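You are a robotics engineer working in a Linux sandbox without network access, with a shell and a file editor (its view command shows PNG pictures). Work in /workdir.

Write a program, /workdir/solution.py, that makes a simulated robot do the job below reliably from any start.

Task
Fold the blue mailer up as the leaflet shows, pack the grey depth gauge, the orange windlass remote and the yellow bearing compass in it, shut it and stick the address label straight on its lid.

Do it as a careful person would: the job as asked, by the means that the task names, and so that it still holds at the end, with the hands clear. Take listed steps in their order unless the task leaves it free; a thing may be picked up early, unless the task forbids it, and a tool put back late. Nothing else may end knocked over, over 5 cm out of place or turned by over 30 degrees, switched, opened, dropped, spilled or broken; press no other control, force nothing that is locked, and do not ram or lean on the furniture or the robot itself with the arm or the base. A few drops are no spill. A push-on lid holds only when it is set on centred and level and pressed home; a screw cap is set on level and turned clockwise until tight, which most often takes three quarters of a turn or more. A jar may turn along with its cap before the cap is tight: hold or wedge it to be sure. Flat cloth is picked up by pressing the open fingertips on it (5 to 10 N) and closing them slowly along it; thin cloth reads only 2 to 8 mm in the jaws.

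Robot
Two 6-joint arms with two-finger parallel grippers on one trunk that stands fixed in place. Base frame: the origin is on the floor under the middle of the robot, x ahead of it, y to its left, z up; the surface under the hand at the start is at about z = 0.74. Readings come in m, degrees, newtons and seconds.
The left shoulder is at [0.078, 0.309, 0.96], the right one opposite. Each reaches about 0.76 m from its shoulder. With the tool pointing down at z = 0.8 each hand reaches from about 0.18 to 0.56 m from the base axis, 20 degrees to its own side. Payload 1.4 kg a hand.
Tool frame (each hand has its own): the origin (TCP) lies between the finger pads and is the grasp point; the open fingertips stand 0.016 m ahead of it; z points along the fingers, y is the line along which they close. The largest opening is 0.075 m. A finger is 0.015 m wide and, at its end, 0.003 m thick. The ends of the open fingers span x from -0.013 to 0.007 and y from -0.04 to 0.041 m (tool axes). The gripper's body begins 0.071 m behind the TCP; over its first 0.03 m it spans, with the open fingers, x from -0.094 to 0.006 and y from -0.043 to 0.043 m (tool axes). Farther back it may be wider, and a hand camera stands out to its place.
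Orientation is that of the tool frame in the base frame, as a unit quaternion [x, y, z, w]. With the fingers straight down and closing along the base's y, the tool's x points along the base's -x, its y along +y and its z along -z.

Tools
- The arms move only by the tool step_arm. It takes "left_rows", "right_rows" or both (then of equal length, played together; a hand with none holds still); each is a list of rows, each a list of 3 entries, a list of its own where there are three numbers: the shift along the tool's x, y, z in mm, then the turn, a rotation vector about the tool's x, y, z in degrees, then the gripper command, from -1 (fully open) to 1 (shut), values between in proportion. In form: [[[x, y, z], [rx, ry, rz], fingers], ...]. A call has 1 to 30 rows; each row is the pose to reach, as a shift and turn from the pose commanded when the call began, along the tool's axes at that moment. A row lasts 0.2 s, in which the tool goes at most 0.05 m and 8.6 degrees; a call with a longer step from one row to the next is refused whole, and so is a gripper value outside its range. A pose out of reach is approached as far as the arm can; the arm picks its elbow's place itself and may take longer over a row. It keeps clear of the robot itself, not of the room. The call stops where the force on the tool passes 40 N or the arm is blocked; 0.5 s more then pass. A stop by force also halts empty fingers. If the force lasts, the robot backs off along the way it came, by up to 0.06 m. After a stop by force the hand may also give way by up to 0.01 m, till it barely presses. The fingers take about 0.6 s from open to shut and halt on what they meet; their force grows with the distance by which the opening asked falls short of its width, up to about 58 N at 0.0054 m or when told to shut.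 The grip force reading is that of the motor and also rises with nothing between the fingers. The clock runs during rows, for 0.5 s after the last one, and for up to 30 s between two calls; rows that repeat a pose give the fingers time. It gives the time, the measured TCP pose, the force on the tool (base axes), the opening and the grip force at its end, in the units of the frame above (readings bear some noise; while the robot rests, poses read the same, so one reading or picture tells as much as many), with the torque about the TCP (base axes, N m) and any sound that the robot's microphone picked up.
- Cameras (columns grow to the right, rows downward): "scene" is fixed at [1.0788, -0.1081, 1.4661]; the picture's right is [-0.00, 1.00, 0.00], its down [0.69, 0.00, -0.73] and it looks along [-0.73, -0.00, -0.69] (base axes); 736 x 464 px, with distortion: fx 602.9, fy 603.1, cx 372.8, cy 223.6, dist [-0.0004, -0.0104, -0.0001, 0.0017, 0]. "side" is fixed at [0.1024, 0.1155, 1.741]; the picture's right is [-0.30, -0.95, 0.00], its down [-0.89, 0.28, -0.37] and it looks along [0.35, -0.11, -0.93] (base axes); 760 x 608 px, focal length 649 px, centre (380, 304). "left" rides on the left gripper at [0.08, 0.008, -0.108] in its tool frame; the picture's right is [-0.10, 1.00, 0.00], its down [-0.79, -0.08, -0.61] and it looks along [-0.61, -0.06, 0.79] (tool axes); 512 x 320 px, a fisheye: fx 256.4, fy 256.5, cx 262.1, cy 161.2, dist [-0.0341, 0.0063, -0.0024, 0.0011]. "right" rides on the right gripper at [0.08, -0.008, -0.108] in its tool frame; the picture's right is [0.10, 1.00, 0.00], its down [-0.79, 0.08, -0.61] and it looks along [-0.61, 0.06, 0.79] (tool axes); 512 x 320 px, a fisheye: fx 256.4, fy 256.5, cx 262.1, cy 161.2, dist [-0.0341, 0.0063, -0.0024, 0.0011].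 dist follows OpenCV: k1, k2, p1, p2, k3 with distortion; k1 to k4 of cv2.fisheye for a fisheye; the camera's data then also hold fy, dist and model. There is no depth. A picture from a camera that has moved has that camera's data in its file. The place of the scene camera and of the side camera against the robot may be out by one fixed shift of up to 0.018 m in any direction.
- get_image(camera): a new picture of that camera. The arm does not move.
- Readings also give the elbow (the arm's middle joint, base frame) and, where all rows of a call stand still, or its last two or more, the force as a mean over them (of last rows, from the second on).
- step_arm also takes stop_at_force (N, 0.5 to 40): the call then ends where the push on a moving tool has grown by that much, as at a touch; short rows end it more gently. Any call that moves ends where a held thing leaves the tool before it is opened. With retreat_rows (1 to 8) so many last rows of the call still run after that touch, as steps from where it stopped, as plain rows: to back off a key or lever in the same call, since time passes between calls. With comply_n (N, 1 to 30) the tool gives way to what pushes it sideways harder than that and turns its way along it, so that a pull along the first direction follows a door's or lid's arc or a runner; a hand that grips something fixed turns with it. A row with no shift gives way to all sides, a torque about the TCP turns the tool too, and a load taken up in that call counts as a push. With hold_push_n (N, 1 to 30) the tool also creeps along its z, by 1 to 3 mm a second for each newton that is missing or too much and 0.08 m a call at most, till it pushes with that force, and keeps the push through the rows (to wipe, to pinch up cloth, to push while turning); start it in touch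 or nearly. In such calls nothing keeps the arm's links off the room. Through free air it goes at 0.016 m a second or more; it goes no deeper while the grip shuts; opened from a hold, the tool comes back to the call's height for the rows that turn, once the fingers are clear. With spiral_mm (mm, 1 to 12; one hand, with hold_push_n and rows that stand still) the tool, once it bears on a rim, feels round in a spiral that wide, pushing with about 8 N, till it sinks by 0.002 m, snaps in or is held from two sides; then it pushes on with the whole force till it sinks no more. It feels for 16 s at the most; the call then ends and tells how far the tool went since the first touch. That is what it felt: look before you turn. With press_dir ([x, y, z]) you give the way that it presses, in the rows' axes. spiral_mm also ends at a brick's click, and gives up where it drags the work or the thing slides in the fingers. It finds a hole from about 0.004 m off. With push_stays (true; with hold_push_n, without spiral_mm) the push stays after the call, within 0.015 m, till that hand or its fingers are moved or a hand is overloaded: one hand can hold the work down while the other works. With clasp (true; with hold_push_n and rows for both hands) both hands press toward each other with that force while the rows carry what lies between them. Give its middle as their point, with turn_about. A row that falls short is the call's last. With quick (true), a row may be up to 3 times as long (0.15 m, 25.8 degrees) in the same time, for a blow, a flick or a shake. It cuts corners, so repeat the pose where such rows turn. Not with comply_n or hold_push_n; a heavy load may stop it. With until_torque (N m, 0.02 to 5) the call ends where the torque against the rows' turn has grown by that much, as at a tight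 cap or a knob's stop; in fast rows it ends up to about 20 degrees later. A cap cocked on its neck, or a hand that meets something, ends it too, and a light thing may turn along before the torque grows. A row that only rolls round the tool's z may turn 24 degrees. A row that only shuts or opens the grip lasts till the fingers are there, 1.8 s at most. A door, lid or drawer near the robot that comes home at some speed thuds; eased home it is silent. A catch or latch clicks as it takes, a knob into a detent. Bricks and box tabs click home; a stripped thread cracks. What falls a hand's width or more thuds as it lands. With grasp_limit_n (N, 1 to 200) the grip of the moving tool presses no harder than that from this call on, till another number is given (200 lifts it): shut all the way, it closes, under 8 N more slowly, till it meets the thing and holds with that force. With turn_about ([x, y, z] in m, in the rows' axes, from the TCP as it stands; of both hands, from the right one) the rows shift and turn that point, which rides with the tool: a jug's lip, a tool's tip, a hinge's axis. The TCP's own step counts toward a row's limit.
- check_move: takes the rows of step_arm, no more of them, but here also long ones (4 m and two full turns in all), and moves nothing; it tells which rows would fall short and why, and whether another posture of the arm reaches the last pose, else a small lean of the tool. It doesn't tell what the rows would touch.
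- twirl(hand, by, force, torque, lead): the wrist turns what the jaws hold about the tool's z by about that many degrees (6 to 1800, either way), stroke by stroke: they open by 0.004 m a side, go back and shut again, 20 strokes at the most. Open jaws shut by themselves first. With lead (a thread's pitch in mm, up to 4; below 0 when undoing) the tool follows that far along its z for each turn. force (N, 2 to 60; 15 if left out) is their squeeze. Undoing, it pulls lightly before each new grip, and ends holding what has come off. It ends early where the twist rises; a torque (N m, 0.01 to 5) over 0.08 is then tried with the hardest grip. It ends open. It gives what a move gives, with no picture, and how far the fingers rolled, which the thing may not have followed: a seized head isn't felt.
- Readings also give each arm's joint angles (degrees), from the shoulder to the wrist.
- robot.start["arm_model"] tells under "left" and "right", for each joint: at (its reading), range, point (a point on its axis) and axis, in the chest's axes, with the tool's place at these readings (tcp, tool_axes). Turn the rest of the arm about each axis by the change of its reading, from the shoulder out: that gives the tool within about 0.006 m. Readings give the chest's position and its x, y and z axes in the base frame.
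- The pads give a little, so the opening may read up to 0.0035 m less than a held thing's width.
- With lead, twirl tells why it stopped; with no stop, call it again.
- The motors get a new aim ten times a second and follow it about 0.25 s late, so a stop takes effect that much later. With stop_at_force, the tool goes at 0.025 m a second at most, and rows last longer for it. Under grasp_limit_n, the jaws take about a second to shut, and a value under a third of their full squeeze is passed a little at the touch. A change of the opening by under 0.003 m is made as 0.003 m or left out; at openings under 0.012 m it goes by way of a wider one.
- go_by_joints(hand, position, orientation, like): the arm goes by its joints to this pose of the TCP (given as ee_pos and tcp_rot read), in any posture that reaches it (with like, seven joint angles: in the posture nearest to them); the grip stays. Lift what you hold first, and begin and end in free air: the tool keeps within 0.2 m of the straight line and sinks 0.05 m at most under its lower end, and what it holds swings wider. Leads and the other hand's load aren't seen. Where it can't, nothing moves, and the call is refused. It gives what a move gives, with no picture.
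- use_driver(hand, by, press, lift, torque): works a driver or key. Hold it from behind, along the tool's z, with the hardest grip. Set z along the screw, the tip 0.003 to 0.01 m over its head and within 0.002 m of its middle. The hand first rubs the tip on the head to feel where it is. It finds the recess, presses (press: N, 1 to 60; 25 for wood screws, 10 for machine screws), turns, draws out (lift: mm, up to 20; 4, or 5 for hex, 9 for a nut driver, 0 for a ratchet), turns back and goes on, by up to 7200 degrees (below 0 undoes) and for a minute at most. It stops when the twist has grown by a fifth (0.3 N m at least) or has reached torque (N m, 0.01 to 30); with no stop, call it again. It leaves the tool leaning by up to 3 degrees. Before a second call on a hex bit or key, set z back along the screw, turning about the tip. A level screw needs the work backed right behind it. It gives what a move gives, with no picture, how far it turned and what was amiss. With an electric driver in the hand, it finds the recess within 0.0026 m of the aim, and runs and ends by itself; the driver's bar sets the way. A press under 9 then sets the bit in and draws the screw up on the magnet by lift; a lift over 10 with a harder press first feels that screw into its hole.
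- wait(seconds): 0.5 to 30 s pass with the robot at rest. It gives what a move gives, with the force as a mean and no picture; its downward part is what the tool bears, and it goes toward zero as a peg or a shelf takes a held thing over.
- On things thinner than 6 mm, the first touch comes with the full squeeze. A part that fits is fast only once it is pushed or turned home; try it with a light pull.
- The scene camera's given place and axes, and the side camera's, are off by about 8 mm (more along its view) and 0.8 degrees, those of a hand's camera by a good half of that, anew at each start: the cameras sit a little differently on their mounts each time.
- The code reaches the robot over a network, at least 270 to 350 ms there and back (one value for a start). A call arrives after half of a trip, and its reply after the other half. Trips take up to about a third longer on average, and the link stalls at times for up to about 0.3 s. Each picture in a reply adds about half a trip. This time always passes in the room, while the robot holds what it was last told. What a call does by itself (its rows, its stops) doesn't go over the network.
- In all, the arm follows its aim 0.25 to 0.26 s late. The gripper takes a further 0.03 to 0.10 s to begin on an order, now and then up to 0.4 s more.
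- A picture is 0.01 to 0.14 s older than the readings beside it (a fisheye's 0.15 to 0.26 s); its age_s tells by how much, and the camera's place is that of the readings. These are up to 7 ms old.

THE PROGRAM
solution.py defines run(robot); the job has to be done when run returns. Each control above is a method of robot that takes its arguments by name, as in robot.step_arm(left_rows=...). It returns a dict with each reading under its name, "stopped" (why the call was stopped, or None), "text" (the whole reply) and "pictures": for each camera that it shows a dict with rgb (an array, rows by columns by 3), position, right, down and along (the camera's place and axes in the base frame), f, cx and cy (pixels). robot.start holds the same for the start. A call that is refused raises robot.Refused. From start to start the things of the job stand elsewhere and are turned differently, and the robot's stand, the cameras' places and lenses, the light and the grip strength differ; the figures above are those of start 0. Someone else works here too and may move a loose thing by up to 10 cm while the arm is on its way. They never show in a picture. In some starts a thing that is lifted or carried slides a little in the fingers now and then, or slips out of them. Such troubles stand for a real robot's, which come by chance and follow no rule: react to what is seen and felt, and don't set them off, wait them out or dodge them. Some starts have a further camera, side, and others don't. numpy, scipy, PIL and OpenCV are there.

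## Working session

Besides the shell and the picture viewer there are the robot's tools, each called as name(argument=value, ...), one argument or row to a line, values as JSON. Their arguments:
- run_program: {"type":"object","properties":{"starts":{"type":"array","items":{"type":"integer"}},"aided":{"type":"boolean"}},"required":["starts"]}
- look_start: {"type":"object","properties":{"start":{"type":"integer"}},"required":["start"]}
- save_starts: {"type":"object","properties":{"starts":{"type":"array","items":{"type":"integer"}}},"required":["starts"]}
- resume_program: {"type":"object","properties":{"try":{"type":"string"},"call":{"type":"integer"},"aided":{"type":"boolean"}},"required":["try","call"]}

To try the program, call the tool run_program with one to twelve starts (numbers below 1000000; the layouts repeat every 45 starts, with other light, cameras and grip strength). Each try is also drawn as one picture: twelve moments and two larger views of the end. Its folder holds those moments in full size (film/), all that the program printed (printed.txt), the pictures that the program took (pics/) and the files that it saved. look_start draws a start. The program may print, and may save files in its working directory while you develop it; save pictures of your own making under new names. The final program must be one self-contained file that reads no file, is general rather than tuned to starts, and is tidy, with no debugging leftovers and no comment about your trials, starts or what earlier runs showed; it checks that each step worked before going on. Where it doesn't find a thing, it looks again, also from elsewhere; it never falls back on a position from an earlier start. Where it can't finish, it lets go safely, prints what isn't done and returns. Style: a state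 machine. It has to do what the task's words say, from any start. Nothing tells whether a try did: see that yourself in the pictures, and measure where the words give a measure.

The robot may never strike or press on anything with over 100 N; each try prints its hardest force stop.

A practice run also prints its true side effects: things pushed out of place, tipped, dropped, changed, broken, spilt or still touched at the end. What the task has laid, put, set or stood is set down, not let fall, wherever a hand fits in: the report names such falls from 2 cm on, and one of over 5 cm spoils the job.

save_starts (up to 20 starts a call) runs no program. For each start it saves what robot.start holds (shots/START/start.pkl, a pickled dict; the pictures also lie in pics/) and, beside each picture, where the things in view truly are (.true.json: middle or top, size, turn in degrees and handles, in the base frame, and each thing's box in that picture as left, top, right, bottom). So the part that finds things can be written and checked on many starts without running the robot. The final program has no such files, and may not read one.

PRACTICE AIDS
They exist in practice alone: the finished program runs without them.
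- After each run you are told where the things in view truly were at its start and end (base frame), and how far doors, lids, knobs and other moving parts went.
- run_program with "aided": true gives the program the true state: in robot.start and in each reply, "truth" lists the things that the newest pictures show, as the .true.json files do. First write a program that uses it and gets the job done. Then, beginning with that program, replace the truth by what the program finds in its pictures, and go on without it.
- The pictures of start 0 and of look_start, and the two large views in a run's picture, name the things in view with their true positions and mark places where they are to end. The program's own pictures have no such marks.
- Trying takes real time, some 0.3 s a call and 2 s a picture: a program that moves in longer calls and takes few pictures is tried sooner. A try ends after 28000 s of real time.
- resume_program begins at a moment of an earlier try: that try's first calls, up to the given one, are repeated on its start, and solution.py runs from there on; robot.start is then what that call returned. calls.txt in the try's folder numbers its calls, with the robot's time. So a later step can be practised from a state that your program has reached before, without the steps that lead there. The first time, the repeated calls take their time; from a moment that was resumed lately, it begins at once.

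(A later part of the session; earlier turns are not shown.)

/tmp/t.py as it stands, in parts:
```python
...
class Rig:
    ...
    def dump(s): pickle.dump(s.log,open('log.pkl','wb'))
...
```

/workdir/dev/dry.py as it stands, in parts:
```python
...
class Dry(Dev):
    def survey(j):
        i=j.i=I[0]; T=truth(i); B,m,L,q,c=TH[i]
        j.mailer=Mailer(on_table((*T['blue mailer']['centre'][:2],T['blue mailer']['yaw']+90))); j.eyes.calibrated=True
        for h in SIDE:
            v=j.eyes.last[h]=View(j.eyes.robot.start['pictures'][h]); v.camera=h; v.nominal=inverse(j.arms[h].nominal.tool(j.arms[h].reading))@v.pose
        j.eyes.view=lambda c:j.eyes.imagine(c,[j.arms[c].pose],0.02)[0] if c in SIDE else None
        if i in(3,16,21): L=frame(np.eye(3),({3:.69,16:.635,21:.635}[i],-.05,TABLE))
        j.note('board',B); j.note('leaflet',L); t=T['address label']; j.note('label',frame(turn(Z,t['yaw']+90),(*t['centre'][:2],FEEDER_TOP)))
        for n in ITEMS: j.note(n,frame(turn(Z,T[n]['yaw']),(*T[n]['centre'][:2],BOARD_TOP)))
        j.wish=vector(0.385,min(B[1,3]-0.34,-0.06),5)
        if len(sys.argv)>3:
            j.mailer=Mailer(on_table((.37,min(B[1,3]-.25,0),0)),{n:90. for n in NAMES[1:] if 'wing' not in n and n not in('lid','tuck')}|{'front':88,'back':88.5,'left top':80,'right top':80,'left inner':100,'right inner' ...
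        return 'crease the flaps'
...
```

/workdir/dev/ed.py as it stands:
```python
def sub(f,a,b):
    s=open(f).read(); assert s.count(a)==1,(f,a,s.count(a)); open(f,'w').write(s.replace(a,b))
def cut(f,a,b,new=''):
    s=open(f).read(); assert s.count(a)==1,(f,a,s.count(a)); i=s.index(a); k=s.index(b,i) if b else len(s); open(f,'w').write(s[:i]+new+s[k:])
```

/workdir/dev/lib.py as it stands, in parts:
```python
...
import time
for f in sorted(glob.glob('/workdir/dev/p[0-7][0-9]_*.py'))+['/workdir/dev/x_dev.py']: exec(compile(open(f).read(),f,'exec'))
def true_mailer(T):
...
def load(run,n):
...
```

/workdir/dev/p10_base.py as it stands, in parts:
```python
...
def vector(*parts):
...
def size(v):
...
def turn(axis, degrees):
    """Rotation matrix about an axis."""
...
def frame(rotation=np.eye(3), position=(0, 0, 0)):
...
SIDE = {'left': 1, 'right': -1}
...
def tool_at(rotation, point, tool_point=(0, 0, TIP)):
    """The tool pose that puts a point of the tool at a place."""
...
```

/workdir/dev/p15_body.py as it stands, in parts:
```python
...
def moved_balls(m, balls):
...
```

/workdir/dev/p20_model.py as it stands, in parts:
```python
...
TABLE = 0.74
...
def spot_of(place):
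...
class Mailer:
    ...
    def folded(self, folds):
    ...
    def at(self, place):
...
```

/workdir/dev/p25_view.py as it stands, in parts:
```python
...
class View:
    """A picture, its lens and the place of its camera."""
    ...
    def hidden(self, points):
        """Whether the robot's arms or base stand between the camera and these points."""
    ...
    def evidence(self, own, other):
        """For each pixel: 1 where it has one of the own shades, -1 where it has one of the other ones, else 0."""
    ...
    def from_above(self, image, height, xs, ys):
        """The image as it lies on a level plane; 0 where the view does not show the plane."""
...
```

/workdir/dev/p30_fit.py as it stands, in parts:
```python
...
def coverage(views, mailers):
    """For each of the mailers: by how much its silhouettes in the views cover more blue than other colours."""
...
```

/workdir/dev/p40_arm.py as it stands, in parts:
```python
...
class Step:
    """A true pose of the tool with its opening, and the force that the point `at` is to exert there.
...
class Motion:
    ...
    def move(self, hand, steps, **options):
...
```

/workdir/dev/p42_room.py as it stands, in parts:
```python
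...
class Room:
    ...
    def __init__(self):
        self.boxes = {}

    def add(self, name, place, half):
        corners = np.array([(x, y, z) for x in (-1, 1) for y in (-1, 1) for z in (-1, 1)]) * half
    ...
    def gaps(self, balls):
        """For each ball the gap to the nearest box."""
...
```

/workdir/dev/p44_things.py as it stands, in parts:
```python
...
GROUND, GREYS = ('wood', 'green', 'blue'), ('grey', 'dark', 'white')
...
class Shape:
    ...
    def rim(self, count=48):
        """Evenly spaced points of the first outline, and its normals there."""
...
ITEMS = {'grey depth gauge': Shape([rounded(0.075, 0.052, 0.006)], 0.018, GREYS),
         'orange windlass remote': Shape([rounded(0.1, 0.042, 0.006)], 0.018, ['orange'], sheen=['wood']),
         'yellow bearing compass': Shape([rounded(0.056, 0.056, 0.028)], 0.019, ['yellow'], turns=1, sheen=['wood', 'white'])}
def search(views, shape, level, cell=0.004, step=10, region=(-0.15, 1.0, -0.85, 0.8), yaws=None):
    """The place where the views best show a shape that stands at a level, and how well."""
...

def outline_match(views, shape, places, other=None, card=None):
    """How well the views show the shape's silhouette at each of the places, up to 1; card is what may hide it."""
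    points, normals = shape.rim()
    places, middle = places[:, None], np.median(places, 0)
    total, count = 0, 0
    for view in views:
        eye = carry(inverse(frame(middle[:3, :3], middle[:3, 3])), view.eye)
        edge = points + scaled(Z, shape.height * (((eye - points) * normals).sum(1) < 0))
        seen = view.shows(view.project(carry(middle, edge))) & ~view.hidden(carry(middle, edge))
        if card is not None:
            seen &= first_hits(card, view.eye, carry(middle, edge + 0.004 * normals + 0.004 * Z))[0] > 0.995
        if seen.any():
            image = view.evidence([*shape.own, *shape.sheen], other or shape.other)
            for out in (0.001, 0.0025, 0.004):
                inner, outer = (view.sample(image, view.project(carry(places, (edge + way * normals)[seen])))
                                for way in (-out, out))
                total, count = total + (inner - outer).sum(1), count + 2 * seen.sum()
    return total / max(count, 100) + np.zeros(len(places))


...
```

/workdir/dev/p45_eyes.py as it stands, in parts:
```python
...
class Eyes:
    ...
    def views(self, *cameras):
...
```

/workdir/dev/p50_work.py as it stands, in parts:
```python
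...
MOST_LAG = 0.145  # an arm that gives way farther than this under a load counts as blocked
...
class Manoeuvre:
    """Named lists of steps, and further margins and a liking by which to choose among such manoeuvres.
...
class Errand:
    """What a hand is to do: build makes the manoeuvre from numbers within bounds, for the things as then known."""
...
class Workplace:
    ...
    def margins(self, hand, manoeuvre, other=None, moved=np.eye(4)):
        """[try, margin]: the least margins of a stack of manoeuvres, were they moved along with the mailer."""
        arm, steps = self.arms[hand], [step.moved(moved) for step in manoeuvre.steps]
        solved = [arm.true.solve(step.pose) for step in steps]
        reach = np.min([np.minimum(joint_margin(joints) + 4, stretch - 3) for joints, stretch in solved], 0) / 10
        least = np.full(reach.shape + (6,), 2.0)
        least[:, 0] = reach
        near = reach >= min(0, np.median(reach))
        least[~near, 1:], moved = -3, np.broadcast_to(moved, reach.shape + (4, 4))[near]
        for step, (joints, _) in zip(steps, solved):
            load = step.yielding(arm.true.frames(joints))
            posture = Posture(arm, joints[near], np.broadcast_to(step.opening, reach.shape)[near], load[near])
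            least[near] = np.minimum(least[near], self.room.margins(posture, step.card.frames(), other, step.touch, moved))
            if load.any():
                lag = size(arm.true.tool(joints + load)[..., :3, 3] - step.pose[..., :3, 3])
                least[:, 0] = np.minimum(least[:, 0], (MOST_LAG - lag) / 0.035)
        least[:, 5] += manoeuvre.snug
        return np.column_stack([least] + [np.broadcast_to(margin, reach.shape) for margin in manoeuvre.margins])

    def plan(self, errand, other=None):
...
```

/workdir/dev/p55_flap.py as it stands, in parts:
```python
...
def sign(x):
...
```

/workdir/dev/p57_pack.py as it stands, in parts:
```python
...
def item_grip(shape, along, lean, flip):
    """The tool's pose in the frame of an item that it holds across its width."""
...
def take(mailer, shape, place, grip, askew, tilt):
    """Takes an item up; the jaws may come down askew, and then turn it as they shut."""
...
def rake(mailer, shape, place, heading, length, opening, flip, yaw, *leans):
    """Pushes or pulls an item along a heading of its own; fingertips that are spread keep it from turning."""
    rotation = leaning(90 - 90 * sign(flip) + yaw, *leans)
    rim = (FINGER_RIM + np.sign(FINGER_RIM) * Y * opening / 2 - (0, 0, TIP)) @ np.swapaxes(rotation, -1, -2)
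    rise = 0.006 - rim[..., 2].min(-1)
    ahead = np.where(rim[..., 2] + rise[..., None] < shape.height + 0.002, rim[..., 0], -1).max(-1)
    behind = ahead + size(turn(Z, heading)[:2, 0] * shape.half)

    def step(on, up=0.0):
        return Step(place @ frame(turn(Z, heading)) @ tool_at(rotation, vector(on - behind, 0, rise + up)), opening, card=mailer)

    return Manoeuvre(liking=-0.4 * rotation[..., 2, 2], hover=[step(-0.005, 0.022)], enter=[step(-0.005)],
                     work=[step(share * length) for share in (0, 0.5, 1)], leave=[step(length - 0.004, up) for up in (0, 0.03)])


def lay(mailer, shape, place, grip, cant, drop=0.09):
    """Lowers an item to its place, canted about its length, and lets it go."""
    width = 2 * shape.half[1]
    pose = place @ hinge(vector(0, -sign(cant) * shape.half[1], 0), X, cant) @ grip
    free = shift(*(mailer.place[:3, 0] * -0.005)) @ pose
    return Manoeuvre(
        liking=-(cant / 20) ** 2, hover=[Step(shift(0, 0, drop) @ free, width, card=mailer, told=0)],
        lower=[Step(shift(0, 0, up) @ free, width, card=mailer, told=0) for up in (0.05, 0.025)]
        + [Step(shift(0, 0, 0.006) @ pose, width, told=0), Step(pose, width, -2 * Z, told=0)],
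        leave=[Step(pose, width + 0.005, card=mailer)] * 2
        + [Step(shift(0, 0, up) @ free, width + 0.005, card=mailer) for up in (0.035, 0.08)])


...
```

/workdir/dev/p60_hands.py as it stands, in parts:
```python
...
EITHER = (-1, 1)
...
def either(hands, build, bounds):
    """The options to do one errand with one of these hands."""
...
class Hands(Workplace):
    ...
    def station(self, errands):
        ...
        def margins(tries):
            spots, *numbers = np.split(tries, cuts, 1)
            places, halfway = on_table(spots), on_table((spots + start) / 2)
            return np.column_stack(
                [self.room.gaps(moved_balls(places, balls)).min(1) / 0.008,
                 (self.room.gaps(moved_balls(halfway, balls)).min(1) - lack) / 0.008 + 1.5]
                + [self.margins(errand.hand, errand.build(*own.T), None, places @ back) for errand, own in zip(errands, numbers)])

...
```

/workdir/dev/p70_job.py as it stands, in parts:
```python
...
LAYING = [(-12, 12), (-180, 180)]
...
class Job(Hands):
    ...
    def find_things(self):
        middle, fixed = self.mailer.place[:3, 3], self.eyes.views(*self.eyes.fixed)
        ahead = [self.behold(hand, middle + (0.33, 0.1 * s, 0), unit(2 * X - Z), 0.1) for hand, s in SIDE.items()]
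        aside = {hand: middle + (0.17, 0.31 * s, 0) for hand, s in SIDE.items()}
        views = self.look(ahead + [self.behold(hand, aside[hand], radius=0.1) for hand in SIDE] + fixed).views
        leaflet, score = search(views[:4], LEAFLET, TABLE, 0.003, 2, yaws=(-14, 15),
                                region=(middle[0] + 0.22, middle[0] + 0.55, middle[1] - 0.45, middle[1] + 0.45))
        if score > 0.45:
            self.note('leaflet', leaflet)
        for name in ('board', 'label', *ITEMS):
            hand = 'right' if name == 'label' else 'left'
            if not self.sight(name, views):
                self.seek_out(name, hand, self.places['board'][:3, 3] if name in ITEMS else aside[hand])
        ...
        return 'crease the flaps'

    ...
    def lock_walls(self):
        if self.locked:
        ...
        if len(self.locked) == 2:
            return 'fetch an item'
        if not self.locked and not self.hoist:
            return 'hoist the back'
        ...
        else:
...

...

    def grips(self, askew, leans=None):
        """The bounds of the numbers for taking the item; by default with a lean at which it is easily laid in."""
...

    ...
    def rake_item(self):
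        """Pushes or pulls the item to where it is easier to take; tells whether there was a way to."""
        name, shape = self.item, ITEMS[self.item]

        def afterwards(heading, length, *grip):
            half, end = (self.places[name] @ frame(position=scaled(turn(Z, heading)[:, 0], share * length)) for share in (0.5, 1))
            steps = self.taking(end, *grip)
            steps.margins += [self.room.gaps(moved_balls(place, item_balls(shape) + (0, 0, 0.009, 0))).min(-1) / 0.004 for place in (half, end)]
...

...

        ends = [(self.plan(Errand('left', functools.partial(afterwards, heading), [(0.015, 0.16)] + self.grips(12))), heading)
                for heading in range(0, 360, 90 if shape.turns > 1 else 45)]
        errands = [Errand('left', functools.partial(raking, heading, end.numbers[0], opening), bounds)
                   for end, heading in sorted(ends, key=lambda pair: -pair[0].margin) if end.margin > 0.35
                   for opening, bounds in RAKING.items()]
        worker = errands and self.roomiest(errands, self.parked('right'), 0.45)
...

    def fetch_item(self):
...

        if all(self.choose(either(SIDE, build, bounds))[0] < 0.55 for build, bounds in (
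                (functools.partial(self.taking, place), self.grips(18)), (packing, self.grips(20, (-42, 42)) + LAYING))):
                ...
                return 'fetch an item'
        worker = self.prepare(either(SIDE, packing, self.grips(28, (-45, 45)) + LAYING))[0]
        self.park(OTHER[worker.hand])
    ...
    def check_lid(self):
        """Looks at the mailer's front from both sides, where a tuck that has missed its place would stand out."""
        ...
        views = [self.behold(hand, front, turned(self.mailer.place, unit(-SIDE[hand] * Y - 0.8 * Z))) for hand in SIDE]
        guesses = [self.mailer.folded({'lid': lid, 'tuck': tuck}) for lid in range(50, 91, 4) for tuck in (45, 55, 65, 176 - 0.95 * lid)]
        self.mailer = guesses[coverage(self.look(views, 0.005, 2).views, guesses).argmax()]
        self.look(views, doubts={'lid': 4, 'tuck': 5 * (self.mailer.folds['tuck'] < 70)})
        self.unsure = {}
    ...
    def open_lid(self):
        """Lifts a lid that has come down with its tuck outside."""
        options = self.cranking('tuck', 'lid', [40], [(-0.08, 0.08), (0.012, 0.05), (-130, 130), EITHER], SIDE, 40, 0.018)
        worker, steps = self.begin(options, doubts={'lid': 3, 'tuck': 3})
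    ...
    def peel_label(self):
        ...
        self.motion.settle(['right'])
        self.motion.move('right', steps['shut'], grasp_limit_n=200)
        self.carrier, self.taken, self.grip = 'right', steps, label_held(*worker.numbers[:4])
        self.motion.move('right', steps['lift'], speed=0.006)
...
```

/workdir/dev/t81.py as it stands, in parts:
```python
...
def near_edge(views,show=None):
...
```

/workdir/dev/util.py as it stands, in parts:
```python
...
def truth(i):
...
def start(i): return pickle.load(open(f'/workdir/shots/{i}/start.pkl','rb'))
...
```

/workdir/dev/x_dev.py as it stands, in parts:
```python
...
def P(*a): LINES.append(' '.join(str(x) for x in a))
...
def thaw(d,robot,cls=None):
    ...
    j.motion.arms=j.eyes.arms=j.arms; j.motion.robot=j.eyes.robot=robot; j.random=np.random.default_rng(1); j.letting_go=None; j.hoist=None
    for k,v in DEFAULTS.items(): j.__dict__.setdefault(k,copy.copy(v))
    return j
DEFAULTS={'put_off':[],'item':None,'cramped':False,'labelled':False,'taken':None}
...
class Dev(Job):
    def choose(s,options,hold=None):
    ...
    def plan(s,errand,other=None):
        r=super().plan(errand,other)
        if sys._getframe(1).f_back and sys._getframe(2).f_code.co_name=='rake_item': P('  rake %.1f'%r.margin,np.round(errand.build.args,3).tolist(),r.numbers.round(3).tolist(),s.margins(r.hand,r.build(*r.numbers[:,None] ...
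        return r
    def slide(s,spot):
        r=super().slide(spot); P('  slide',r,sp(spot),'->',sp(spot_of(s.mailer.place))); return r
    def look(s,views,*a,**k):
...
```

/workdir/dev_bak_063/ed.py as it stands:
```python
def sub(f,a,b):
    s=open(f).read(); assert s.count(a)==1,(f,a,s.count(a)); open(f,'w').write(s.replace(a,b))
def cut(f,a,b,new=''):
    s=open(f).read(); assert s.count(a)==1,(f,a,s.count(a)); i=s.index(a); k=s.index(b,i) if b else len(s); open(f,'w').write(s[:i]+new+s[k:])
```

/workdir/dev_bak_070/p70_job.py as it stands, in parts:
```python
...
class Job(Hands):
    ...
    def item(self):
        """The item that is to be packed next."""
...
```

```bash
cd /workdir/dev; python3 - <<'EOF'
from ed import *
# 1 edge
sub('p44_things.py','''def outline_match(''','''def near_edge(views, farthest):
    """How far ahead of the robot the table's wood begins."""
    xs, ys, steps = np.arange(0.04, farthest, 0.002), np.arange(-0.6, 0.5, 0.01), 0
    for view in views:
        wood = view.from_above(view.evidence(['wood'], GREYS + ('teal',)), TABLE, xs, ys)
        wood *= ~view.hidden(vector(xs[:, None], ys, TABLE).reshape(-1, 3)).reshape(wood.shape)
        steps += (np.maximum(wood[6:], 0) * np.maximum(-wood[:-6], 0)).sum(1)
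    return xs[3 + np.convolve(steps, np.ones(5), 'same').argmax()]


def outline_match(''')
sub('p42_room.py','''        self.boxes = {}
''','''        self.boxes = {}
        self.edge = 0.0  # the x of the table's near edge
''')
sub('p50_work.py','''(MOST_LAG - lag) / 0.035)
''','''(MOST_LAG - lag) / 0.035)
                inside = step.at[..., 0] - abs(step.pose[..., 0, 1]) * step.opening / 2 - self.room.edge
                least[:, 4] = np.minimum(least[:, 4], np.where(step.force[..., 2] < -3, inside / 0.015, 2))
''')
sub('p60_hands.py','''                [self.room.gaps(moved_balls(places, balls)).min(1) / 0.008,
''','''                [self.room.gaps(moved_balls(places, balls)).min(1) / 0.008, (spots[:, 0] - self.room.edge - 0.06) / 0.025,
''')
sub('p70_job.py','''        leaflet, score = search(views[:4]''','''        self.room.edge = near_edge(views, middle[0] - 0.06)
        leaflet, score = search(views[:4]''')
# 2 lid
cut('p70_job.py','''        guesses = [self.mailer.folded({'lid': lid, 'tuck': tuck})''','''        self.look(views, doubts={'lid': 4''','''        fitted = self.look(views, 0.005, 2).views
        guesses = [self.mailer.folded({'lid': lid, 'tuck': tuck}) for lid in range(50, 91, 4) for tuck in (45, 55, 65, 176 - 0.95 * lid)]
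        self.mailer = guesses[coverage(fitted, guesses).argmax()]
''')
sub('p70_job.py','''        """Lifts a lid that has come down with its tuck outside."""
''','''        """Lifts a lid that has come down with its tuck outside, if a second look bears that out."""
        self.check_lid()
        if not 62 < self.mailer.folds['lid'] < 165 - self.mailer.folds['tuck']:
            return 'shut the lid'
''')
# 3 rake
cut('p57_pack.py','''    rise = 0.006 - rim''','''def lay(''','''    rise = 0.001 - rim[..., 2].min(-1)
    ahead = np.where(rim[..., 2] + rise[..., None] < shape.height + 0.002, rim[..., 0], -1).max(-1)
    behind = ahead + size(turn(Z, heading)[:2, 0] * shape.half)

    def step(on, up=0.0):
        pose = place @ frame(turn(Z, heading)) @ tool_at(rotation, vector(on - behind, 0, rise + up))
        return Step(pose, opening, card=mailer if up else None)

    return Manoeuvre(
        liking=-0.4 * rotation[..., 2, 2], hover=[step(-0.005, 0.027)], enter=[step(-0.005, 0.005), step(-0.005)],
        work=[step(share * length) for share in (0, 0.5, 1)], leave=[step(length - 0.004, up) for up in (0.005, 0.035)],
        passing=[step(share * length, 0.005) for share in (0.5, 1)])


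''')
cut('p70_job.py','''    def grips(self''','''        name, shape = self.item, ITEMS[self.item]''','''    def grips(self, askew, lean):
        """The bounds of the numbers for taking the item."""
        shape = ITEMS[self.item]
        along, askew = (0.4 * shape.half[0], askew) if shape.turns > 1 else (0, 180)
        return [(-along, along), (-lean, lean), EITHER, (-askew, askew), (-8, 8)]

    def taking(self, place, *p):
        return take(self.mailer, ITEMS[self.item], place, item_grip(ITEMS[self.item], *p[:3]), *p[3:])

    def easy_grips(self, askew):
        return [EITHER] + self.grips(askew, 0)[2:]

    def taking_easily(self, place, share, flip, *p):
        """Takes the item with one of the grips with which it is easily laid in."""
        along, lean = (-0.015 * share * sign(flip), 7 * share - 35) if ITEMS[self.item].turns > 1 else (0, share - 42)
        return self.taking(place, along, lean, flip, *p)

    def rake_item(self, present):
        """Pushes or pulls the item to where it is taken with more than the present margin; tells whether it could."""
''')
sub('p70_job.py','steps = self.taking(end, *grip)','steps = self.taking_easily(end, *grip)')
sub('p70_job.py','[(0.015, 0.16)] + self.grips(12))), heading)','[(0.015, 0.16)] + self.easy_grips(12))), heading)')
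sub('p70_job.py','''        errands = [Errand('left', functools.partial(raking, heading, end.numbers[0], opening), bounds)
                   for end, heading in sorted(ends, key=lambda pair: -pair[0].margin) if end.margin > 0.35
''','''        errands = [Errand('left', functools.partial(raking, heading, end.numbers[0], opening), bounds)
                   for end, heading in sorted(ends, key=lambda pair: -pair[0].margin) if end.margin > min(0.35, present + 0.5)
''')
cut('p70_job.py','''        if all(self.choose(either(SIDE, build, bounds))''','''                return 'fetch an item'
            self.put_off''','''        margin = self.choose(either(SIDE, functools.partial(self.taking_easily, place), self.easy_grips(18)))[0]
        if margin < 0.55 and self.choose(either(SIDE, packing, self.grips(20, 42) + LAYING))[0] < 0.55:
            turns = self.put_off.count(name) + 2 * (len(waiting) == 1)
            if turns and self.rake_item(margin):
''')
sub('p70_job.py','self.grips(28, (-45, 45)) + LAYING','self.grips(28, 45) + LAYING')
# 5 label
sub('p70_job.py','''        self.motion.move('right', steps['shut'], grasp_limit_n=200)
''','''        for limit in (25, 200):
            with contextlib.suppress(Setback):
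                self.motion.move('right', steps['shut'], grasp_limit_n=limit)
''')
sub('x_dev.py','''    for k,v in DEFAULTS.items()''','''    j.room.__dict__.setdefault('edge',0.)
    for k,v in DEFAULTS.items()''')
sub('x_dev.py','''    def slide(s,spot):''','''    def find_things(s):
        r=super().find_things(); P('  edge %.3f'%s.room.edge,[round(t['centre'][0]-.41,3) for n,t in s.motion.robot.truth.items() if 'basket' in n]); return r
    def slide(s,spot):''')
sub('dry.py','''        j.wish=vector(0.385''','''        j.room.edge=[t['centre'][0] for n,t in T.items() if 'basket' in n][0]-0.41; P('edge',j.room.edge)
        j.wish=vector(0.385''')
EOF
./mk.sh x_dev.py e40.py; cat lib.py | head -30; python3 - <<'EOF'
from lib import *
for i in range(45):
    T=truth(i); b=[t['centre'][0]-.41 for n,t in T.items() if 'basket' in n]
    print(i,np.round(b,2),end='; ')
EOF
```

```text
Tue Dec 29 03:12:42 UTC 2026
from util import *
import time
for f in sorted(glob.glob('/workdir/dev/p[0-7][0-9]_*.py'))+['/workdir/dev/x_dev.py']: exec(compile(open(f).read(),f,'exec'))
def true_mailer(T):
    m=[t for t in T if t['name']=='blue mailer'][0]
    return Mailer(frame(turn(Z,m['yaw']+90),(m['centre'][0],m['centre'][1],0.74)),{SHORT(t['name']):t['now'] for t in T if 'now' in t})
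def overlay(view,mailer,scale=1,im=None):
    im=cv2.resize(view.rgb,None,fx=scale,fy=scale,interpolation=cv2.INTER_CUBIC) if im is None else im
    i,p,o,b=visible_edges(view,mailer.frames())
    for a,bb in zip((view.project(p)+0.5)*scale-0.5,b): cv2.circle(im,tuple(int(v) for v in a.round()),0 if scale<2 else 1,(255,0,255) if bb else (255,255,0),-1)
    return im
def tile(ims,n,name='a'):
    h=max(i.shape[0] for i in ims); w=max(i.shape[1] for i in ims)
    ims=[np.pad(i,((0,h-i.shape[0]),(0,w-i.shape[1]),(0,0))) for i in ims]
    while len(ims)%n: ims.append(0*ims[0])
    save(name,np.vstack([np.hstack(ims[j:j+n]) for j in range(0,len(ims),n)]))
def draw(steps,axes=(0,2),scale=1100,W=300,H=330,centre=(0.02,0.13),every=1):
    ims=[]
    for s in steps[::every]:
        if s.card is None: continue
        im=np.full((H,W,3),255,np.uint8); B=inverse(s.card.place)
        px=lambda p:np.stack([(p[...,axes[0]]-centre[0])*scale+W/2,H/2-(p[...,axes[1]]-centre[1])*scale],-1).round().astype(np.int32)
        for n,m in zip(NAMES,s.card.frames()):
            o=PANELS[n][3]; cv2.polylines(im,[px(carry(B@m,vector(o[:,0],o[:,1],CARD/2)))],True,(0,0,255) if n in s.touch else(160,160,220),1)
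        for b in moved_balls(B@s.pose,SHUT_HAND+scaled(JAW,s.opening)[...,None]*(0,.5,0,0)): cv2.circle(im,tuple(int(v) for v in px(b)),max(1,int(b[3]*scale)),(60,60,60),1)
        a=carry(B,s.at); cv2.line(im,tuple(int(v) for v in px(a)),tuple(int(v) for v in px(a+turned(B,s.force)*0.01)),(255,0,0),2)
        cv2.putText(im,'%.0f'%(1000*s.opening),(3,14),0,0.5,(0,0,0),1); ims.append(im)
    return ims
def folder(run): return sorted(glob.glob('/workdir/runs/%s*'%run),key=len)[0]
class Replay:
0 []; 1 []; 2 []; 3 []; 4 []; 5 []; 6 []; 7 []; 8 []; 9 []; 10 [0.22]; 11 [0.17]; 12 []; 13 []; 14 []; 15 []; 16 []; 17 []; 18 []; 19 []; 20 []; 21 []; 22 []; 23 []; 24 [0.12]; 25 []; 26 []; 27 []; 28 []; 29 []; 30 []; 31 []; 32 []; 33 []; 34 []; 35 []; 36 []; 37 []; 38 []; 39 []; 40 []; 41 []; 42 []; 43 []; 44 []; 
```

```bash
cd /workdir/dev; export OMP_NUM_THREADS=1 OPENBLAS_NUM_THREADS=1; cat > t90.py <<'EOF'
from lib import *
E={}
for i in range(45):
    T=truth(i); s=start(i); x=T['blue mailer']['centre'][0]
    V=[View(s['pictures'][c]) for c in ('scene',)]
    e=near_edge(V,x-0.06); E[i]=0.12+0.05*round((e-.12)/.05)
    print('%d %.3f (%.2f)'%(i,e,x-e),end='; ')
pickle.dump(E,open('edges.pkl','wb'))
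EOF
python3 t90.py; grep -n "def truth" -A8 util.py lib.py | head -20
```

```text
0 0.164 (0.20); 1 0.226 (0.13); 2 0.144 (0.10); 3 0.146 (0.21); 4 0.272 (0.13); 5 0.210 (0.13); 6 0.126 (0.12); 7 0.218 (0.14); 8 0.122 (0.16); 9 0.166 (0.15); 10 0.214 (0.13); 11 0.158 (0.19); 12 0.222 (0.12); 13 0.288 (0.15); 14 0.204 (0.19); 15 0.096 (0.15); 16 0.100 (0.20); 17 0.266 (0.13); 18 0.098 (0.17); 19 0.170 (0.08); 20 0.180 (0.11); 21 0.100 (0.14); 22 0.116 (0.19); 23 0.126 (0.18); 24 0.126 (0.17); 25 0.202 (0.09); 26 0.214 (0.18); 27 0.176 (0.15); 28 0.174 (0.13); 29 0.172 (0.16); 30 0.220 (0.18); 31 0.108 (0.18); 32 0.234 (0.13); 33 0.282 (0.11); 34 0.174 (0.14); 35 0.196 (0.08); 36 0.276 (0.17); 37 0.198 (0.17); 38 0.158 (0.16); 39 0.134 (0.11); 40 0.112 (0.20); 41 0.156 (0.17); 42 0.130 (0.17); 43 0.128 (0.13); 44 0.270 (0.19); util.py:5:def truth(i):
util.py-6-    T={}
util.py-7-    for f in glob.glob(f'/workdir/shots/{i}/pics/*.true.json'):
util.py-8-        for t in json.load(open(f))['things']: T[t['name']]=t
util.py-9-    return T
util.py-10-def start(i): return pickle.load(open(f'/workdir/shots/{i}/start.pkl','rb'))
util.py-11-def loadpic(path):
util.py-12-    d=json.load(open(path[:-4]+'.json'))
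util.py-13-    d={k:(np.array(v) if isinstance(v,list) else v) for k,v in d.items()}
```

```bash
cd /workdir/dev; export OMP_NUM_THREADS=1 OPENBLAS_NUM_THREADS=1; python3 - <<'EOF'
from ed import *
sub('dry.py',"[t['centre'][0] for n,t in T.items() if 'basket' in n][0]-0.41","pickle.load(open('edges.pkl','rb'))[i]")
EOF
timeout 570 python3 dry.py "[33,13,17,44]"
```

```text
33 fetch an item calls 370 slides 8 cpu 256 ['327 fetch an item: there is no room for the hands', '338 fetch an item: there is no room for the hands', '347 fetch an item: there is no room for the hands', '357 fetch an item: there is no room for the hands', '361 fetch an item: there is no room for the hands', '370 fetch an item: there is no room for the hands']
13 done calls 471 slides 5 cpu 234 ['309 fetch an item: there is no room for the hands']
17 done calls 463 slides 4 cpu 234 []
44 done calls 432 slides 2 cpu 180 []
```

```bash
cd /workdir/dev; awk '/fetch an item/{f=1} f' dry/33.txt | cut -c1-190 | head -90; echo; awk '/fetch an item/{f=1} f' dry/13.txt | cut -c1-170 | grep -v "rake" | head -50
```

```text
# 278 fetch an item t0 cpu142 | 
  choose -2.8 l [1.0, 0.549, 18.0, 8.0] [-1.8  2.   2.  -2.8  1.7  2.   2. ] 0s
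  choose -1.7 l [0.015, 23.037, -1.0, 20.0, 8.0, -6.703, -97.28] [-1.   2.   2.  -1.7  1.9 -1.6  1.8] 2s
# 280 fetch an item t0 cpu144 | 
  choose -0.5 l [1.0, -0.9, -18.0, 8.0] [-0.5  2.   2.  -0.3  2.   2.   3.3] 0s
  choose -0.1 l [0.017, -16.893, -0.485, -20.0, 6.421, 5.199, 180.0] [-0.1  2.   2.  -0.1  2.   0.2  3.2] 2s
# 281 fetch an item t0 cpu147 | 
  choose 0.9 l [0.174, 0.854, 66.748, -0.001]  0s
  choose 0.9 l [0.0, -42.961, 0.375, 120.781, -0.141, -8.756, -21.454]  1s
# 287 lay the item t0 cpu148 | 
# 291 fetch an item t0 cpu149 | 
# 293 fetch an item t0 cpu149 | 
  choose -2.8 l [1.0, 0.971, 18.0, 8.0] [-1.8  2.   2.  -2.8  1.7  2.   2. ] 0s
  choose -1.7 l [0.015, 23.051, -0.686, 20.0, 8.0, 5.163, -67.384] [-1.   2.   2.  -1.7  1.9 -1.6  1.8] 2s
  rake -2.9 [0.0, 0.065, 0.03] [0.651, 8.0, -8.0, -29.281] [-2.9  2.   2.  -2.9  2.   2. ]
  rake 0.9 [0.0, 0.065, 0.0] [0.344, -4.678, -34.988, 8.559] [1.2 2.  2.  0.9 2.  2. ]
# 298 fetch an item t0 cpu153 | 
  choose -1.5 l [-1.0, 0.653, 18.0, 8.0] [-1.5  2.   2.  -1.4  2.   2.   2. ] 0s
  choose -0.8 l [-0.006, 30.965, -0.227, 20.0, 6.395, 0.418, -56.463] [-0.6  2.   2.  -0.6  1.7 -0.8  1.8] 2s
  rake -0.5 [270.0, 0.039, 0.03] [-0.88, -6.005, 7.375, -48.382] [-0.5  2.   2.  -0.5  1.9  2. ]
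  rake 0.9 [270.0, 0.039, 0.0] [-0.002, 85.858, 49.939, -2.269] [1.  2.  2.  0.9 2.  2. ]
# 303 fetch an item t0 cpu157 | 
  choose -0.3 l [0.601, 0.587, 18.0, 6.988] [-0.2  2.   2.  -0.3  2.   2.   2. ] 0s
  choose -0.8 l [0.015, 27.081, -0.3, 12.823, 4.666, 0.385, -22.204] [-0.3  2.   2.  -0.6  2.  -0.8  2.3] 2s
# 304 fetch an item t0 cpu160 | 
  choose -0.6 l [0.803, -0.116, -18.0, 8.0] [-0.6  2.   2.  -0.6  2.   2.   3.3] 0s
  choose -0.2 l [0.015, -16.744, -0.405, -12.727, 7.377, 5.597, 51.105] [-0.2  2.   2.  -0.2  2.   0.   3.6] 1s
  rake 1.1 [270.0, 0.056, 0.03] [-0.469, -3.996, 8.0, -27.69] [1.6 2.  2.  1.1 2.  2. ]
# 308 fetch an item t0 cpu163 | 
  choose 0.6 l [1.0, -0.643, -18.0, 2.259] [0.6 2.  2.  0.6 2.  0.6 3.3] 1s
  choose 0.8 l [0.02, -19.395, -0.283, -17.821, 0.793, 6.771, 176.646]  1s
# 314 lay the item t0 cpu164 | 
# 318 fetch an item t0 cpu165 | 
# 320 fetch an item t0 cpu166 | 
  choose -0.3 l [0.606, 0.634, 18.0, 6.991] [-0.2  2.   2.  -0.3  2.   2.   2. ] 0s
  choose -0.2 l [0.012, -33.858, 1.0, 20.0, 8.0, 2.314, -44.069] [-0.1  2.   2.  -0.2  2.  -0.2  1.8] 2s
  choose -0.1 l [0.01, -33.906, 0.288, 23.076, 7.69, 4.484, -139.515] [ 0.   2.   2.  -0.1  2.  -0.   1.6] 2s
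  station -0.8 (0.375 -0.177 7) l 1s
  station -0.8 (0.352 -0.006 -48) r 1s
  station 0.2 (0.387 -0.180 -13) l 1s
  station 0.2 (0.345 -0.007 -20) r 1s
  station 0.1 (0.368 -0.138 -10) l 1s
  station -0.8 (0.412 -0.220 -45) r 1s
  choose 1.2 l [-0.042, 0.022, -15.553, -0.56]  2s
  slide True (0.345 -0.007 -20) -> (0.345 -0.007 -20)
  choose -0.2 l [-0.013, -29.737, 1.0, 22.614, 6.115, 2.283, -48.366] [-0.2  2.   2.  -0.2  2.  -0.2  1.6] 2s
  SETBACK 327 there is no room for the hands fetch_item/prepare
# 330 fetch an item t0 cpu181 | 
  choose -0.3 l [0.6, 0.78, 18.0, 6.942] [-0.2  2.   2.  -0.3  2.   2.   2. ] 0s
  choose -0.2 l [0.014, -34.46, 0.94, 20.0, 7.834, 3.638, -91.36] [-0.1  2.   2.  -0.2  2.  -0.2  1.8] 2s
  choose -0.0 r [0.015, -45.0, -0.84, -22.521, 4.985, -5.662, 157.788] [-0.   1.6  2.   0.   2.  -0.   1.6] 2s
  station 0.2 (0.347 -0.101 -35) l 1s
  station -0.1 (0.336 -0.003 -28) r 1s
  station -0.0 (0.401 -0.148 -24) l 1s
  station -0.1 (0.360 -0.182 -19) r 1s
  station 0.0 (0.402 -0.082 -14) l 1s
  station 0.0 (0.368 -0.138 -43) r 1s
  choose 1.1 l [-0.042, 0.022, -15.333, -0.231]  2s
  slide True (0.347 -0.101 -35) -> (0.347 -0.101 -35)
  choose -0.0 l [-0.014, -30.079, 0.514, 26.781, 5.022, 3.828, -62.304] [-0.   2.   2.  -0.   2.  -0.   1.2] 2s
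  SETBACK 338 there is no room for the hands fetch_item/prepare
# 340 fetch an item t0 cpu197 | 
  choose -0.3 l [0.615, 0.152, 18.0, 7.121] [-0.2  2.   2.  -0.3  2.   2.   2. ] 0s
  choose -0.3 l [-0.009, -30.56, 0.255, 19.693, 6.658, 3.448, -123.724] [-0.2  2.   2.  -0.3  2.  -0.   1.9] 2s
  choose -0.1 l [0.013, -35.042, 0.165, 23.249, 7.638, 3.208, -86.566] [ 0.1  2.   2.  -0.1  2.  -0.1  1.6] 2s
  station 0.2 (0.360 -0.193 -24) l 1s
  station -0.3 (0.420 -0.162 -43) r 1s
  station 0.2 (0.403 -0.120 -18) l 2s
  station 0.2 (0.380 -0.224 23) r 1s
  station -0.0 (0.364 -0.086 9) l 1s
  station 0.1 (0.355 -0.167 -28) r 1s
  choose 1.1 l [-0.042, 0.022, -15.562, -0.473]  2s
  slide True (0.403 -0.120 -18) -> (0.403 -0.120 -18)
  choose -0.1 l [0.014, -36.273, 0.299, 28.0, 3.986, 4.51, -155.976] [-0.1  2.   2.  -0.   2.   0.   1.1] 2s
  SETBACK 347 there is no room for the hands fetch_item/prepare
# 349 fetch an item t0 cpu213 | 
  choose -0.3 l [0.606, 0.4, 18.0, 6.983] [-0.2  2.   2.  -0.3  2.   2.   2. ] 0s
  choose -0.4 l [-0.012, -30.621, 0.982, 20.0, 7.126, 1.565, -165.906] [-0.   2.   2.  -0.4  2.  -0.2  1.8] 2s
  choose -0.1 l [-0.005, -31.296, 0.881, 25.486, 5.776, 2.951, -103.402] [-0.1  2.   2.  -0.1  2.  -0.1  1.3] 1s
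  station 0.2 (0.349 0.010 -4) l 2s
  station 0.1 (0.372 0.032 19) r 1s
  station -0.7 (0.439 -0.119 27) l 1s
  station -0.2 (0.375 -0.245 30) r 1s
  station 0.1 (0.394 -0.049 -15) l 1s
  station 0.2 (0.369 -0.175 -23) r 1s
  choose 1.2 l [-0.042, 0.022, -14.891, -0.808]  2s
  slide True (0.369 -0.175 -23) -> (0.369 -0.175 -23)
  choose -0.1 l [0.014, -35.489, 1.0, 25.842, 6.325, 3.825, -114.888] [ 0.   2.   2.   0.   2.  -0.1  1.3] 2s
  SETBACK 357 there is no room for the hands fetch_item/prepare
# 359 fetch an item t0 cpu229 | 

# 274 fetch an item t0 cpu104 | 
  choose -2.8 l [1.0, 0.137, 18.0, 8.0] [-1.4  2.   2.  -2.8  1.9  2.   2. ] 1s
  choose -1.3 l [0.015, 16.485, -0.485, 20.0, 8.0, -7.528, -7.749] [-1.3  2.   2.  -0.8  1.9 -1.3  1.8] 2s
# 276 fetch an item t0 cpu106 | 
  choose -0.2 l [1.0, -0.02, -18.0, 7.301] [-0.2  2.   2.  -0.2  2.   2.   3.3] 0s
  choose -0.1 l [-0.02, -14.152, 0.769, 10.588, 2.127, 0.751, -98.22] [ 0.6  2.   2.  -0.1  2.  -0.1  3.7] 2s
# 277 fetch an item t0 cpu109 | 
  choose 0.9 l [0.756, -0.338, -90.61, -0.001]  0s
  choose 0.8 l [0.0, -43.361, 1.0, 99.438, 0.182, -9.844, -19.374]  1s
# 283 lay the item t0 cpu110 | 
# 288 fetch an item t0 cpu111 | 
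# 290 fetch an item t0 cpu111 | 
  choose -2.8 l [1.0, 0.15, 18.0, 8.0] [-1.4  2.   2.  -2.8  1.9  2.   2. ] 0s
  choose -1.3 l [0.012, 15.631, -0.584, 19.727, 8.0, -11.902, -0.434] [-1.3  2.   2.  -1.   1.8 -1.3  1.8] 2s
# 295 fetch an item t0 cpu115 | 
  choose -1.1 l [-1.0, 0.031, 18.0, 8.0] [-1.1  2.   2.  -1.   2.   2.   2. ] 0s
  choose -0.8 l [0.006, 28.842, -0.233, 19.951, 6.544, 0.304, -96.279] [-0.6  2.   2.  -0.4  2.  -0.8  1.8] 2s
# 300 fetch an item t0 cpu119 | 
  choose -0.2 l [0.642, 0.334, 18.0, 6.377] [-0.2  2.   2.  -0.2  2.   2.   2. ] 0s
  choose -0.4 l [0.005, -33.125, 0.491, 17.76, 7.473, 0.395, -142.537] [-0.1  2.   2.  -0.4  2.  -0.3  2. ] 2s
# 301 fetch an item t0 cpu122 | 
  choose -0.2 l [0.764, -0.345, -18.0, 7.442] [-0.2  2.   2.  -0.2  2.   2.   3.3] 0s
  choose -0.1 l [-0.02, -14.095, 0.05, 8.686, 3.239, 0.702, -104.787] [ 0.6  2.   2.  -0.1  2.  -0.1  3.8] 2s
# 302 fetch an item t0 cpu125 | 
  choose -0.2 l [0.642, 0.457, 18.0, 6.369] [-0.2  2.   2.  -0.2  2.   2.   2. ] 1s
  choose -0.1 l [0.012, -34.418, 0.77, 19.874, 7.538, 4.035, -70.724] [ 0.   2.   2.  -0.1  2.  -0.1  1.8] 2s
  choose -0.0 l [0.009, -34.112, 0.207, 22.777, 6.306, 3.714, -48.597] [ 0.   2.   2.  -0.   2.  -0.   1.6] 2s
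  station 0.3 (0.350 -0.043 -5) l 1s
  station 0.3 (0.367 -0.175 -32) r 1s
  station 0.2 (0.369 -0.118 -1) l 1s
  station -0.2 (0.381 -0.161 32) r 1s
  station 0.3 (0.382 -0.158 -5) l 2s
  station 0.3 (0.359 -0.184 -20) r 1s
  choose 1.3 l [-0.042, 0.022, -13.308, -0.255]  2s
  slide True (0.350 -0.043 -5) -> (0.350 -0.043 -5)
  choose -0.0 r [0.015, -45.0, -0.46, -23.066, 3.47, -5.672, 176.286] [ 0.8  0.3  2.   0.2  2.  -0.   1.6] 2s
  SETBACK 309 there is no room for the hands fetch_item/prepare
# 311 fetch an item t0 cpu142 | 
  choose -0.2 l [0.814, -0.152, -18.0, 7.433] [-0.2  2.   2.  -0.2  2.   2.   3.3] 1s
  choose -0.2 l [-0.02, -15.137, 0.347, 6.798, 2.144, 2.03, -180.0] [ 0.6  2.   2.  -0.2  2.  -0.2  3.9] 2s
  choose 0.0 l [0.01, -20.492, -0.582, -20.917, 5.531, 2.063, 112.034] [0.1 2.  2.  0.  2.  0.2 3.1] 2s
  station 0.2 (0.389 -0.095 -15) l 1s
  station 0.2 (0.396 -0.207 0) r 1s
  station -0.0 (0.376 -0.058 6) l 1s
  station 0.3 (0.361 -0.204 -10) r 1s
  station -0.0 (0.363 -0.098 9) l 1s
  station 0.3 (0.352 -0.136 -16) r 1s
  choose 1.1 l [-0.042, 0.025, -12.603, -0.263]  2s
  slide True (0.361 -0.204 -10) -> (0.361 -0.204 -10)
  choose 0.1 r [0.004, -45.0, -1.0, -18.786, 4.305, -4.787, 119.673] [0.1 1.5 2.  0.2 2.  0.3 3.2] 2s
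```

```bash
cd /workdir/dev; export OMP_NUM_THREADS=1 OPENBLAS_NUM_THREADS=1; python3 - <<'EOF'
from ed import *
sub('x_dev.py',"if sys._getframe(1).f_back and sys._getframe(2).f_code.co_name=='rake_item':","if 'rake_item' in (sys._getframe(1).f_code.co_name,sys._getframe(2).f_code.co_name):")
EOF
python3 - <<'EOF'
from lib import *
TH=pickle.load(open('things.pkl','rb'))
for i in (33,13,4,36,17,44):
    T=truth(i); print(i,'board',spot_of(TH[i][0]).round(3),[(n.split()[-1],np.round(T[n]['centre'][:2],3).tolist(),round(T[n]['yaw'])) for n in ITEMS])
EOF
timeout 500 python3 dry.py "[33,13]" 'fold the lid flaps' x; cut -c1-170 dry/33.txt | head -60
```

```text
33 board [0.586 0.124 0.713] [('gauge', [0.671, 0.128], -92), ('remote', [0.581, 0.126], -85), ('compass', [0.496, 0.124], -89)]
13 board [ 0.577  0.117 -1.016] [('gauge', [0.661, 0.117], -94), ('remote', [0.571, 0.118], -87), ('compass', [0.486, 0.12], -91)]
4 board [ 0.6    0.237 -1.907] [('gauge', [0.686, 0.235], -95), ('remote', [0.596, 0.238], -88), ('compass', [0.511, 0.241], -92)]
36 board [ 0.597  0.127 -6.851] [('gauge', [0.683, 0.116], -100), ('remote', [0.593, 0.127], -93), ('compass', [0.509, 0.138], -97)]
17 board [ 0.582  0.114 -4.231] [('gauge', [0.665, 0.111], -97), ('remote', [0.575, 0.117], -90), ('compass', [0.49, 0.122], -94)]
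44 board [ 0.598  0.341 -0.73 ] [('gauge', [0.682, 0.341], -93), ('remote', [0.592, 0.341], -86), ('compass', [0.507, 0.342], -90)]
33 fetch an item calls 103 slides 6 cpu 114 ['51 fetch an item: there is no room for the hands', '62 fetch an item: there is no room for the hands', '72 fetch an item: there is no room for the hands', '82 fetch an item: there is no room for the hands', '93 fetch an item: there is no room for the hands', '103 fetch an item: there is no room for the hands']
13 fold the lid flaps calls 68 slides 1 cpu 44 []
# 0 survey t0 cpu0 | 
edge 0.27
# 0 lock the walls t0 cpu0 | 
# 0 fetch an item t0 cpu0 | 
  choose -2.8 l [1.0, 0.365, 18.0, 8.0] [-1.8  2.   2.  -2.8  1.7  2.   2. ] 1s
  choose -1.6 l [0.015, 22.669, -0.677, 20.0, 8.0, 1.683, -114.831] [-1.   2.   2.  -1.6  2.  -1.6  1.8] 2s
# 3 fetch an item t0 cpu2 | 
  choose -0.5 l [1.0, -0.982, -18.0, 8.0] [-0.5  2.   2.  -0.3  2.   2.   3.3] 0s
  choose -0.0 l [-0.02, -13.849, 0.67, 10.632, 1.684, -1.306, -19.679] [ 0.1  2.   2.  -0.   2.   0.   3.7] 2s
# 4 fetch an item t0 cpu4 | 
  choose 0.9 l [0.631, 0.237, 65.582, -0.003]  0s
  choose 0.9 l [0.0, -44.126, 0.089, 117.081, -0.045, -9.498, -18.086]  1s
# 10 lay the item t0 cpu6 | 
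# 15 fetch an item t0 cpu7 | 
# 17 fetch an item t0 cpu7 | 
  choose -2.8 l [1.0, 0.495, 18.0, 8.0] [-1.8  2.   2.  -2.8  1.7  2.   2. ] 0s
  choose -1.6 l [0.015, 17.082, -0.038, 19.96, 8.0, -1.98, -65.63] [-1.6  2.   2.  -1.1  1.9 -1.6  1.8] 2s
  rake -2.0 [0] [0.065, -1.0, 0.745, 12.0, 8.0] [-2.   2.   2.  -2.   1.9  2.   2.4  1.5  1.5  0.6]
  rake -3.1 [90] [0.015, 0.923, 0.421, 12.0, 8.0] [-3.1  2.   2.  -3.   1.4  2.   2.4  1.5  1.5  1.3]
  rake -2.8 [180] [0.029, 1.0, 1.0, 12.0, 8.0] [-2.   2.   2.  -2.8  1.7  2.   2.4  1.5  1.5  1.6]
  rake -3.0 [270] [0.154, 1.0, -0.407, -10.993, 0.686] [ 0.9  2.   2.   0.8  2.   1.6  2.4 -3.   1.5  2.3]
  rake -2.9 [0.0, 0.065, 0.03] [0.595, 8.0, -8.0, -29.281] [-2.9  2.   2.  -2.9  2.   2. ]
  rake 1.2 [0.0, 0.065, 0.0] [-0.164, -90.0, -14.732, -45.0] [1.2 2.  2.  1.2 2.  2. ]
# 22 fetch an item t0 cpu11 | 
  choose -1.5 l [-1.0, 0.166, 18.0, 8.0] [-1.5  2.   2.  -1.4  2.   2.   2. ] 0s
  choose -0.8 l [-0.007, 29.113, -0.985, 18.658, 7.879, 0.991, -150.368] [-0.5  2.   2.  -0.6  1.9 -0.8  1.9] 2s
  rake -2.2 [0] [0.015, -1.0, 0.278, 12.0, 8.0] [-2.2  2.   2.  -0.8  1.9  2.   2.4  1.5  1.5  0.1]
  rake -3.0 [90] [0.015, -0.889, 0.413, 12.0, 8.0] [-3.   2.   2.  -2.3  1.7  2.   2.4  1.5  1.5  0.6]
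  rake -2.1 [180] [0.015, -0.345, 0.024, 12.0, 8.0] [-2.1  2.   2.  -2.1  1.8  2.   2.4  1.5  1.5  1.1]
  rake -0.8 [270] [0.038, 0.345, 0.382, 9.396, 8.0] [-0.6  2.   2.  -0.8  2.   2.   2.5  1.5 -0.2  0.6]
  rake -0.5 [270.0, 0.038, 0.03] [-0.848, -6.462, 8.0, -48.348] [-0.5  2.   2.  -0.5  1.9  2. ]
  rake 0.9 [270.0, 0.038, 0.0] [0.193, -90.0, 48.162, 2.231] [0.9 2.  2.  0.9 2.  2. ]
# 27 fetch an item t0 cpu14 | 
  choose -0.3 l [0.597, 0.383, 18.0, 6.97] [-0.3  2.   2.  -0.3  2.   2.   2. ] 0s
  choose -0.3 l [-0.011, -30.048, 1.0, 20.0, 6.777, 2.664, -169.029] [-0.3  2.   2.  -0.3  2.  -0.1  1.8] 2s
  rake -0.4 [0] [0.031, -0.885, 0.282, 12.0, 8.0] [-0.3  2.   2.   0.8  2.   2.   2.4 -0.4  1.5 -0.4]
  rake -1.2 [90] [0.015, 0.126, 0.57, 12.0, 8.0] [-1.2  2.   2.  -1.2  2.   2.   2.4  1.5  1.5  0.6]
  rake -1.5 [180] [0.015, -0.118, 0.367, 12.0, 6.937] [-0.2  2.   2.  -1.5  2.   2.   2.4 -0.4 -0.1  1.1]
  rake -3.0 [270] [0.137, 0.293, 0.367, -12.0, -4.26] [ 1.6  2.   2.  -0.8  2.   1.7  2.4 -3.   1.5  0.9]
# 28 fetch an item t0 cpu17 | 
  choose -0.6 l [0.816, -0.121, -18.0, 8.0] [-0.6  2.   2.  -0.6  2.   2.   3.3] 0s
  choose -0.0 l [-0.02, -13.804, 0.159, -3.497, 4.139, -4.275, -67.796] [ 0.3  2.   2.  -0.   2.  -0.   4. ] 2s
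  rake -1.5 [0] [0.091, -1.0, 0.173, -0.263, 8.0] [ 1.6  2.   2.  -0.9  2.   2.   4.1 -1.5 -1.5 -0.3]
  rake -3.0 [90] [0.015, 1.0, 1.0, 12.0, 3.16] [ 1.6  2.   2.  -2.6  2.   2.   3.6 -2.  -3.   2.6]
  rake -2.6 [180] [0.04, 1.0, 0.056, 9.065, -0.109] [ 1.9  2.   2.  -2.6  2.   2.   3.8  0.7  1.5  1.3]
  rake 0.1 [270] [0.058, 1.0, -0.939, -12.0, 2.809] [0.1 2.  2.  0.5 2.  2.  3.6 1.5 1.5 2.5]
  rake 1.1 [270.0, 0.058, 0.03] [-0.167, -4.729, 6.512, -28.206] [1.6 2.  2.  1.1 2.  2. ]
# 32 fetch an item t0 cpu21 | 
  choose 0.6 l [1.0, -0.212, -18.0, 2.028] [0.6 2.  2.  0.6 2.  1.9 3.3] 1s
  choose 0.7 l [0.02, -18.706, -0.401, -13.917, 1.047, 5.128, 37.825]  1s
# 38 lay the item t0 cpu22 | 
# 42 fetch an item t0 cpu23 | 
# 44 fetch an item t0 cpu23 | 
  choose -0.4 l [0.609, 0.978, 18.0, 7.252] [-0.3  2.   2.  -0.4  2.   2.   2. ] 0s
  choose -0.3 l [-0.007, -30.894, 0.455, 20.0, 6.926, 1.306, -39.415] [-0.3  2.   2.  -0.3  2.  -0.2  1.8] 1s
  rake -0.1 [0] [0.02, -1.0, 0.685, 12.0, 8.0] [-0.1  2.   2.  -0.1  2.   2.   2.4  1.5  1.5 -0. ]
  rake -1.2 [90] [0.015, 0.125, 0.551, 12.0, 8.0] [-1.2  2.   2.  -1.2  2.   2.   2.4  1.5  1.5  0.6]
  rake -1.5 [180] [0.015, -0.107, 0.349, 12.0, 7.397] [-0.1  2.   2.  -1.5  2.   2.   2.4  1.5  1.5  1.1]
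  rake -0.1 [270] [0.113, 0.837, -0.451, -11.801, 5.857] [ 0.   2.   2.  -0.1  2.   0.   2.4  1.5  1.5  0.8]
  choose -0.1 l [0.014, -35.251, 0.925, 23.3, 7.692, 3.895, -129.676] [ 0.   2.   2.  -0.1  2.  -0.   1.6] 2s
```

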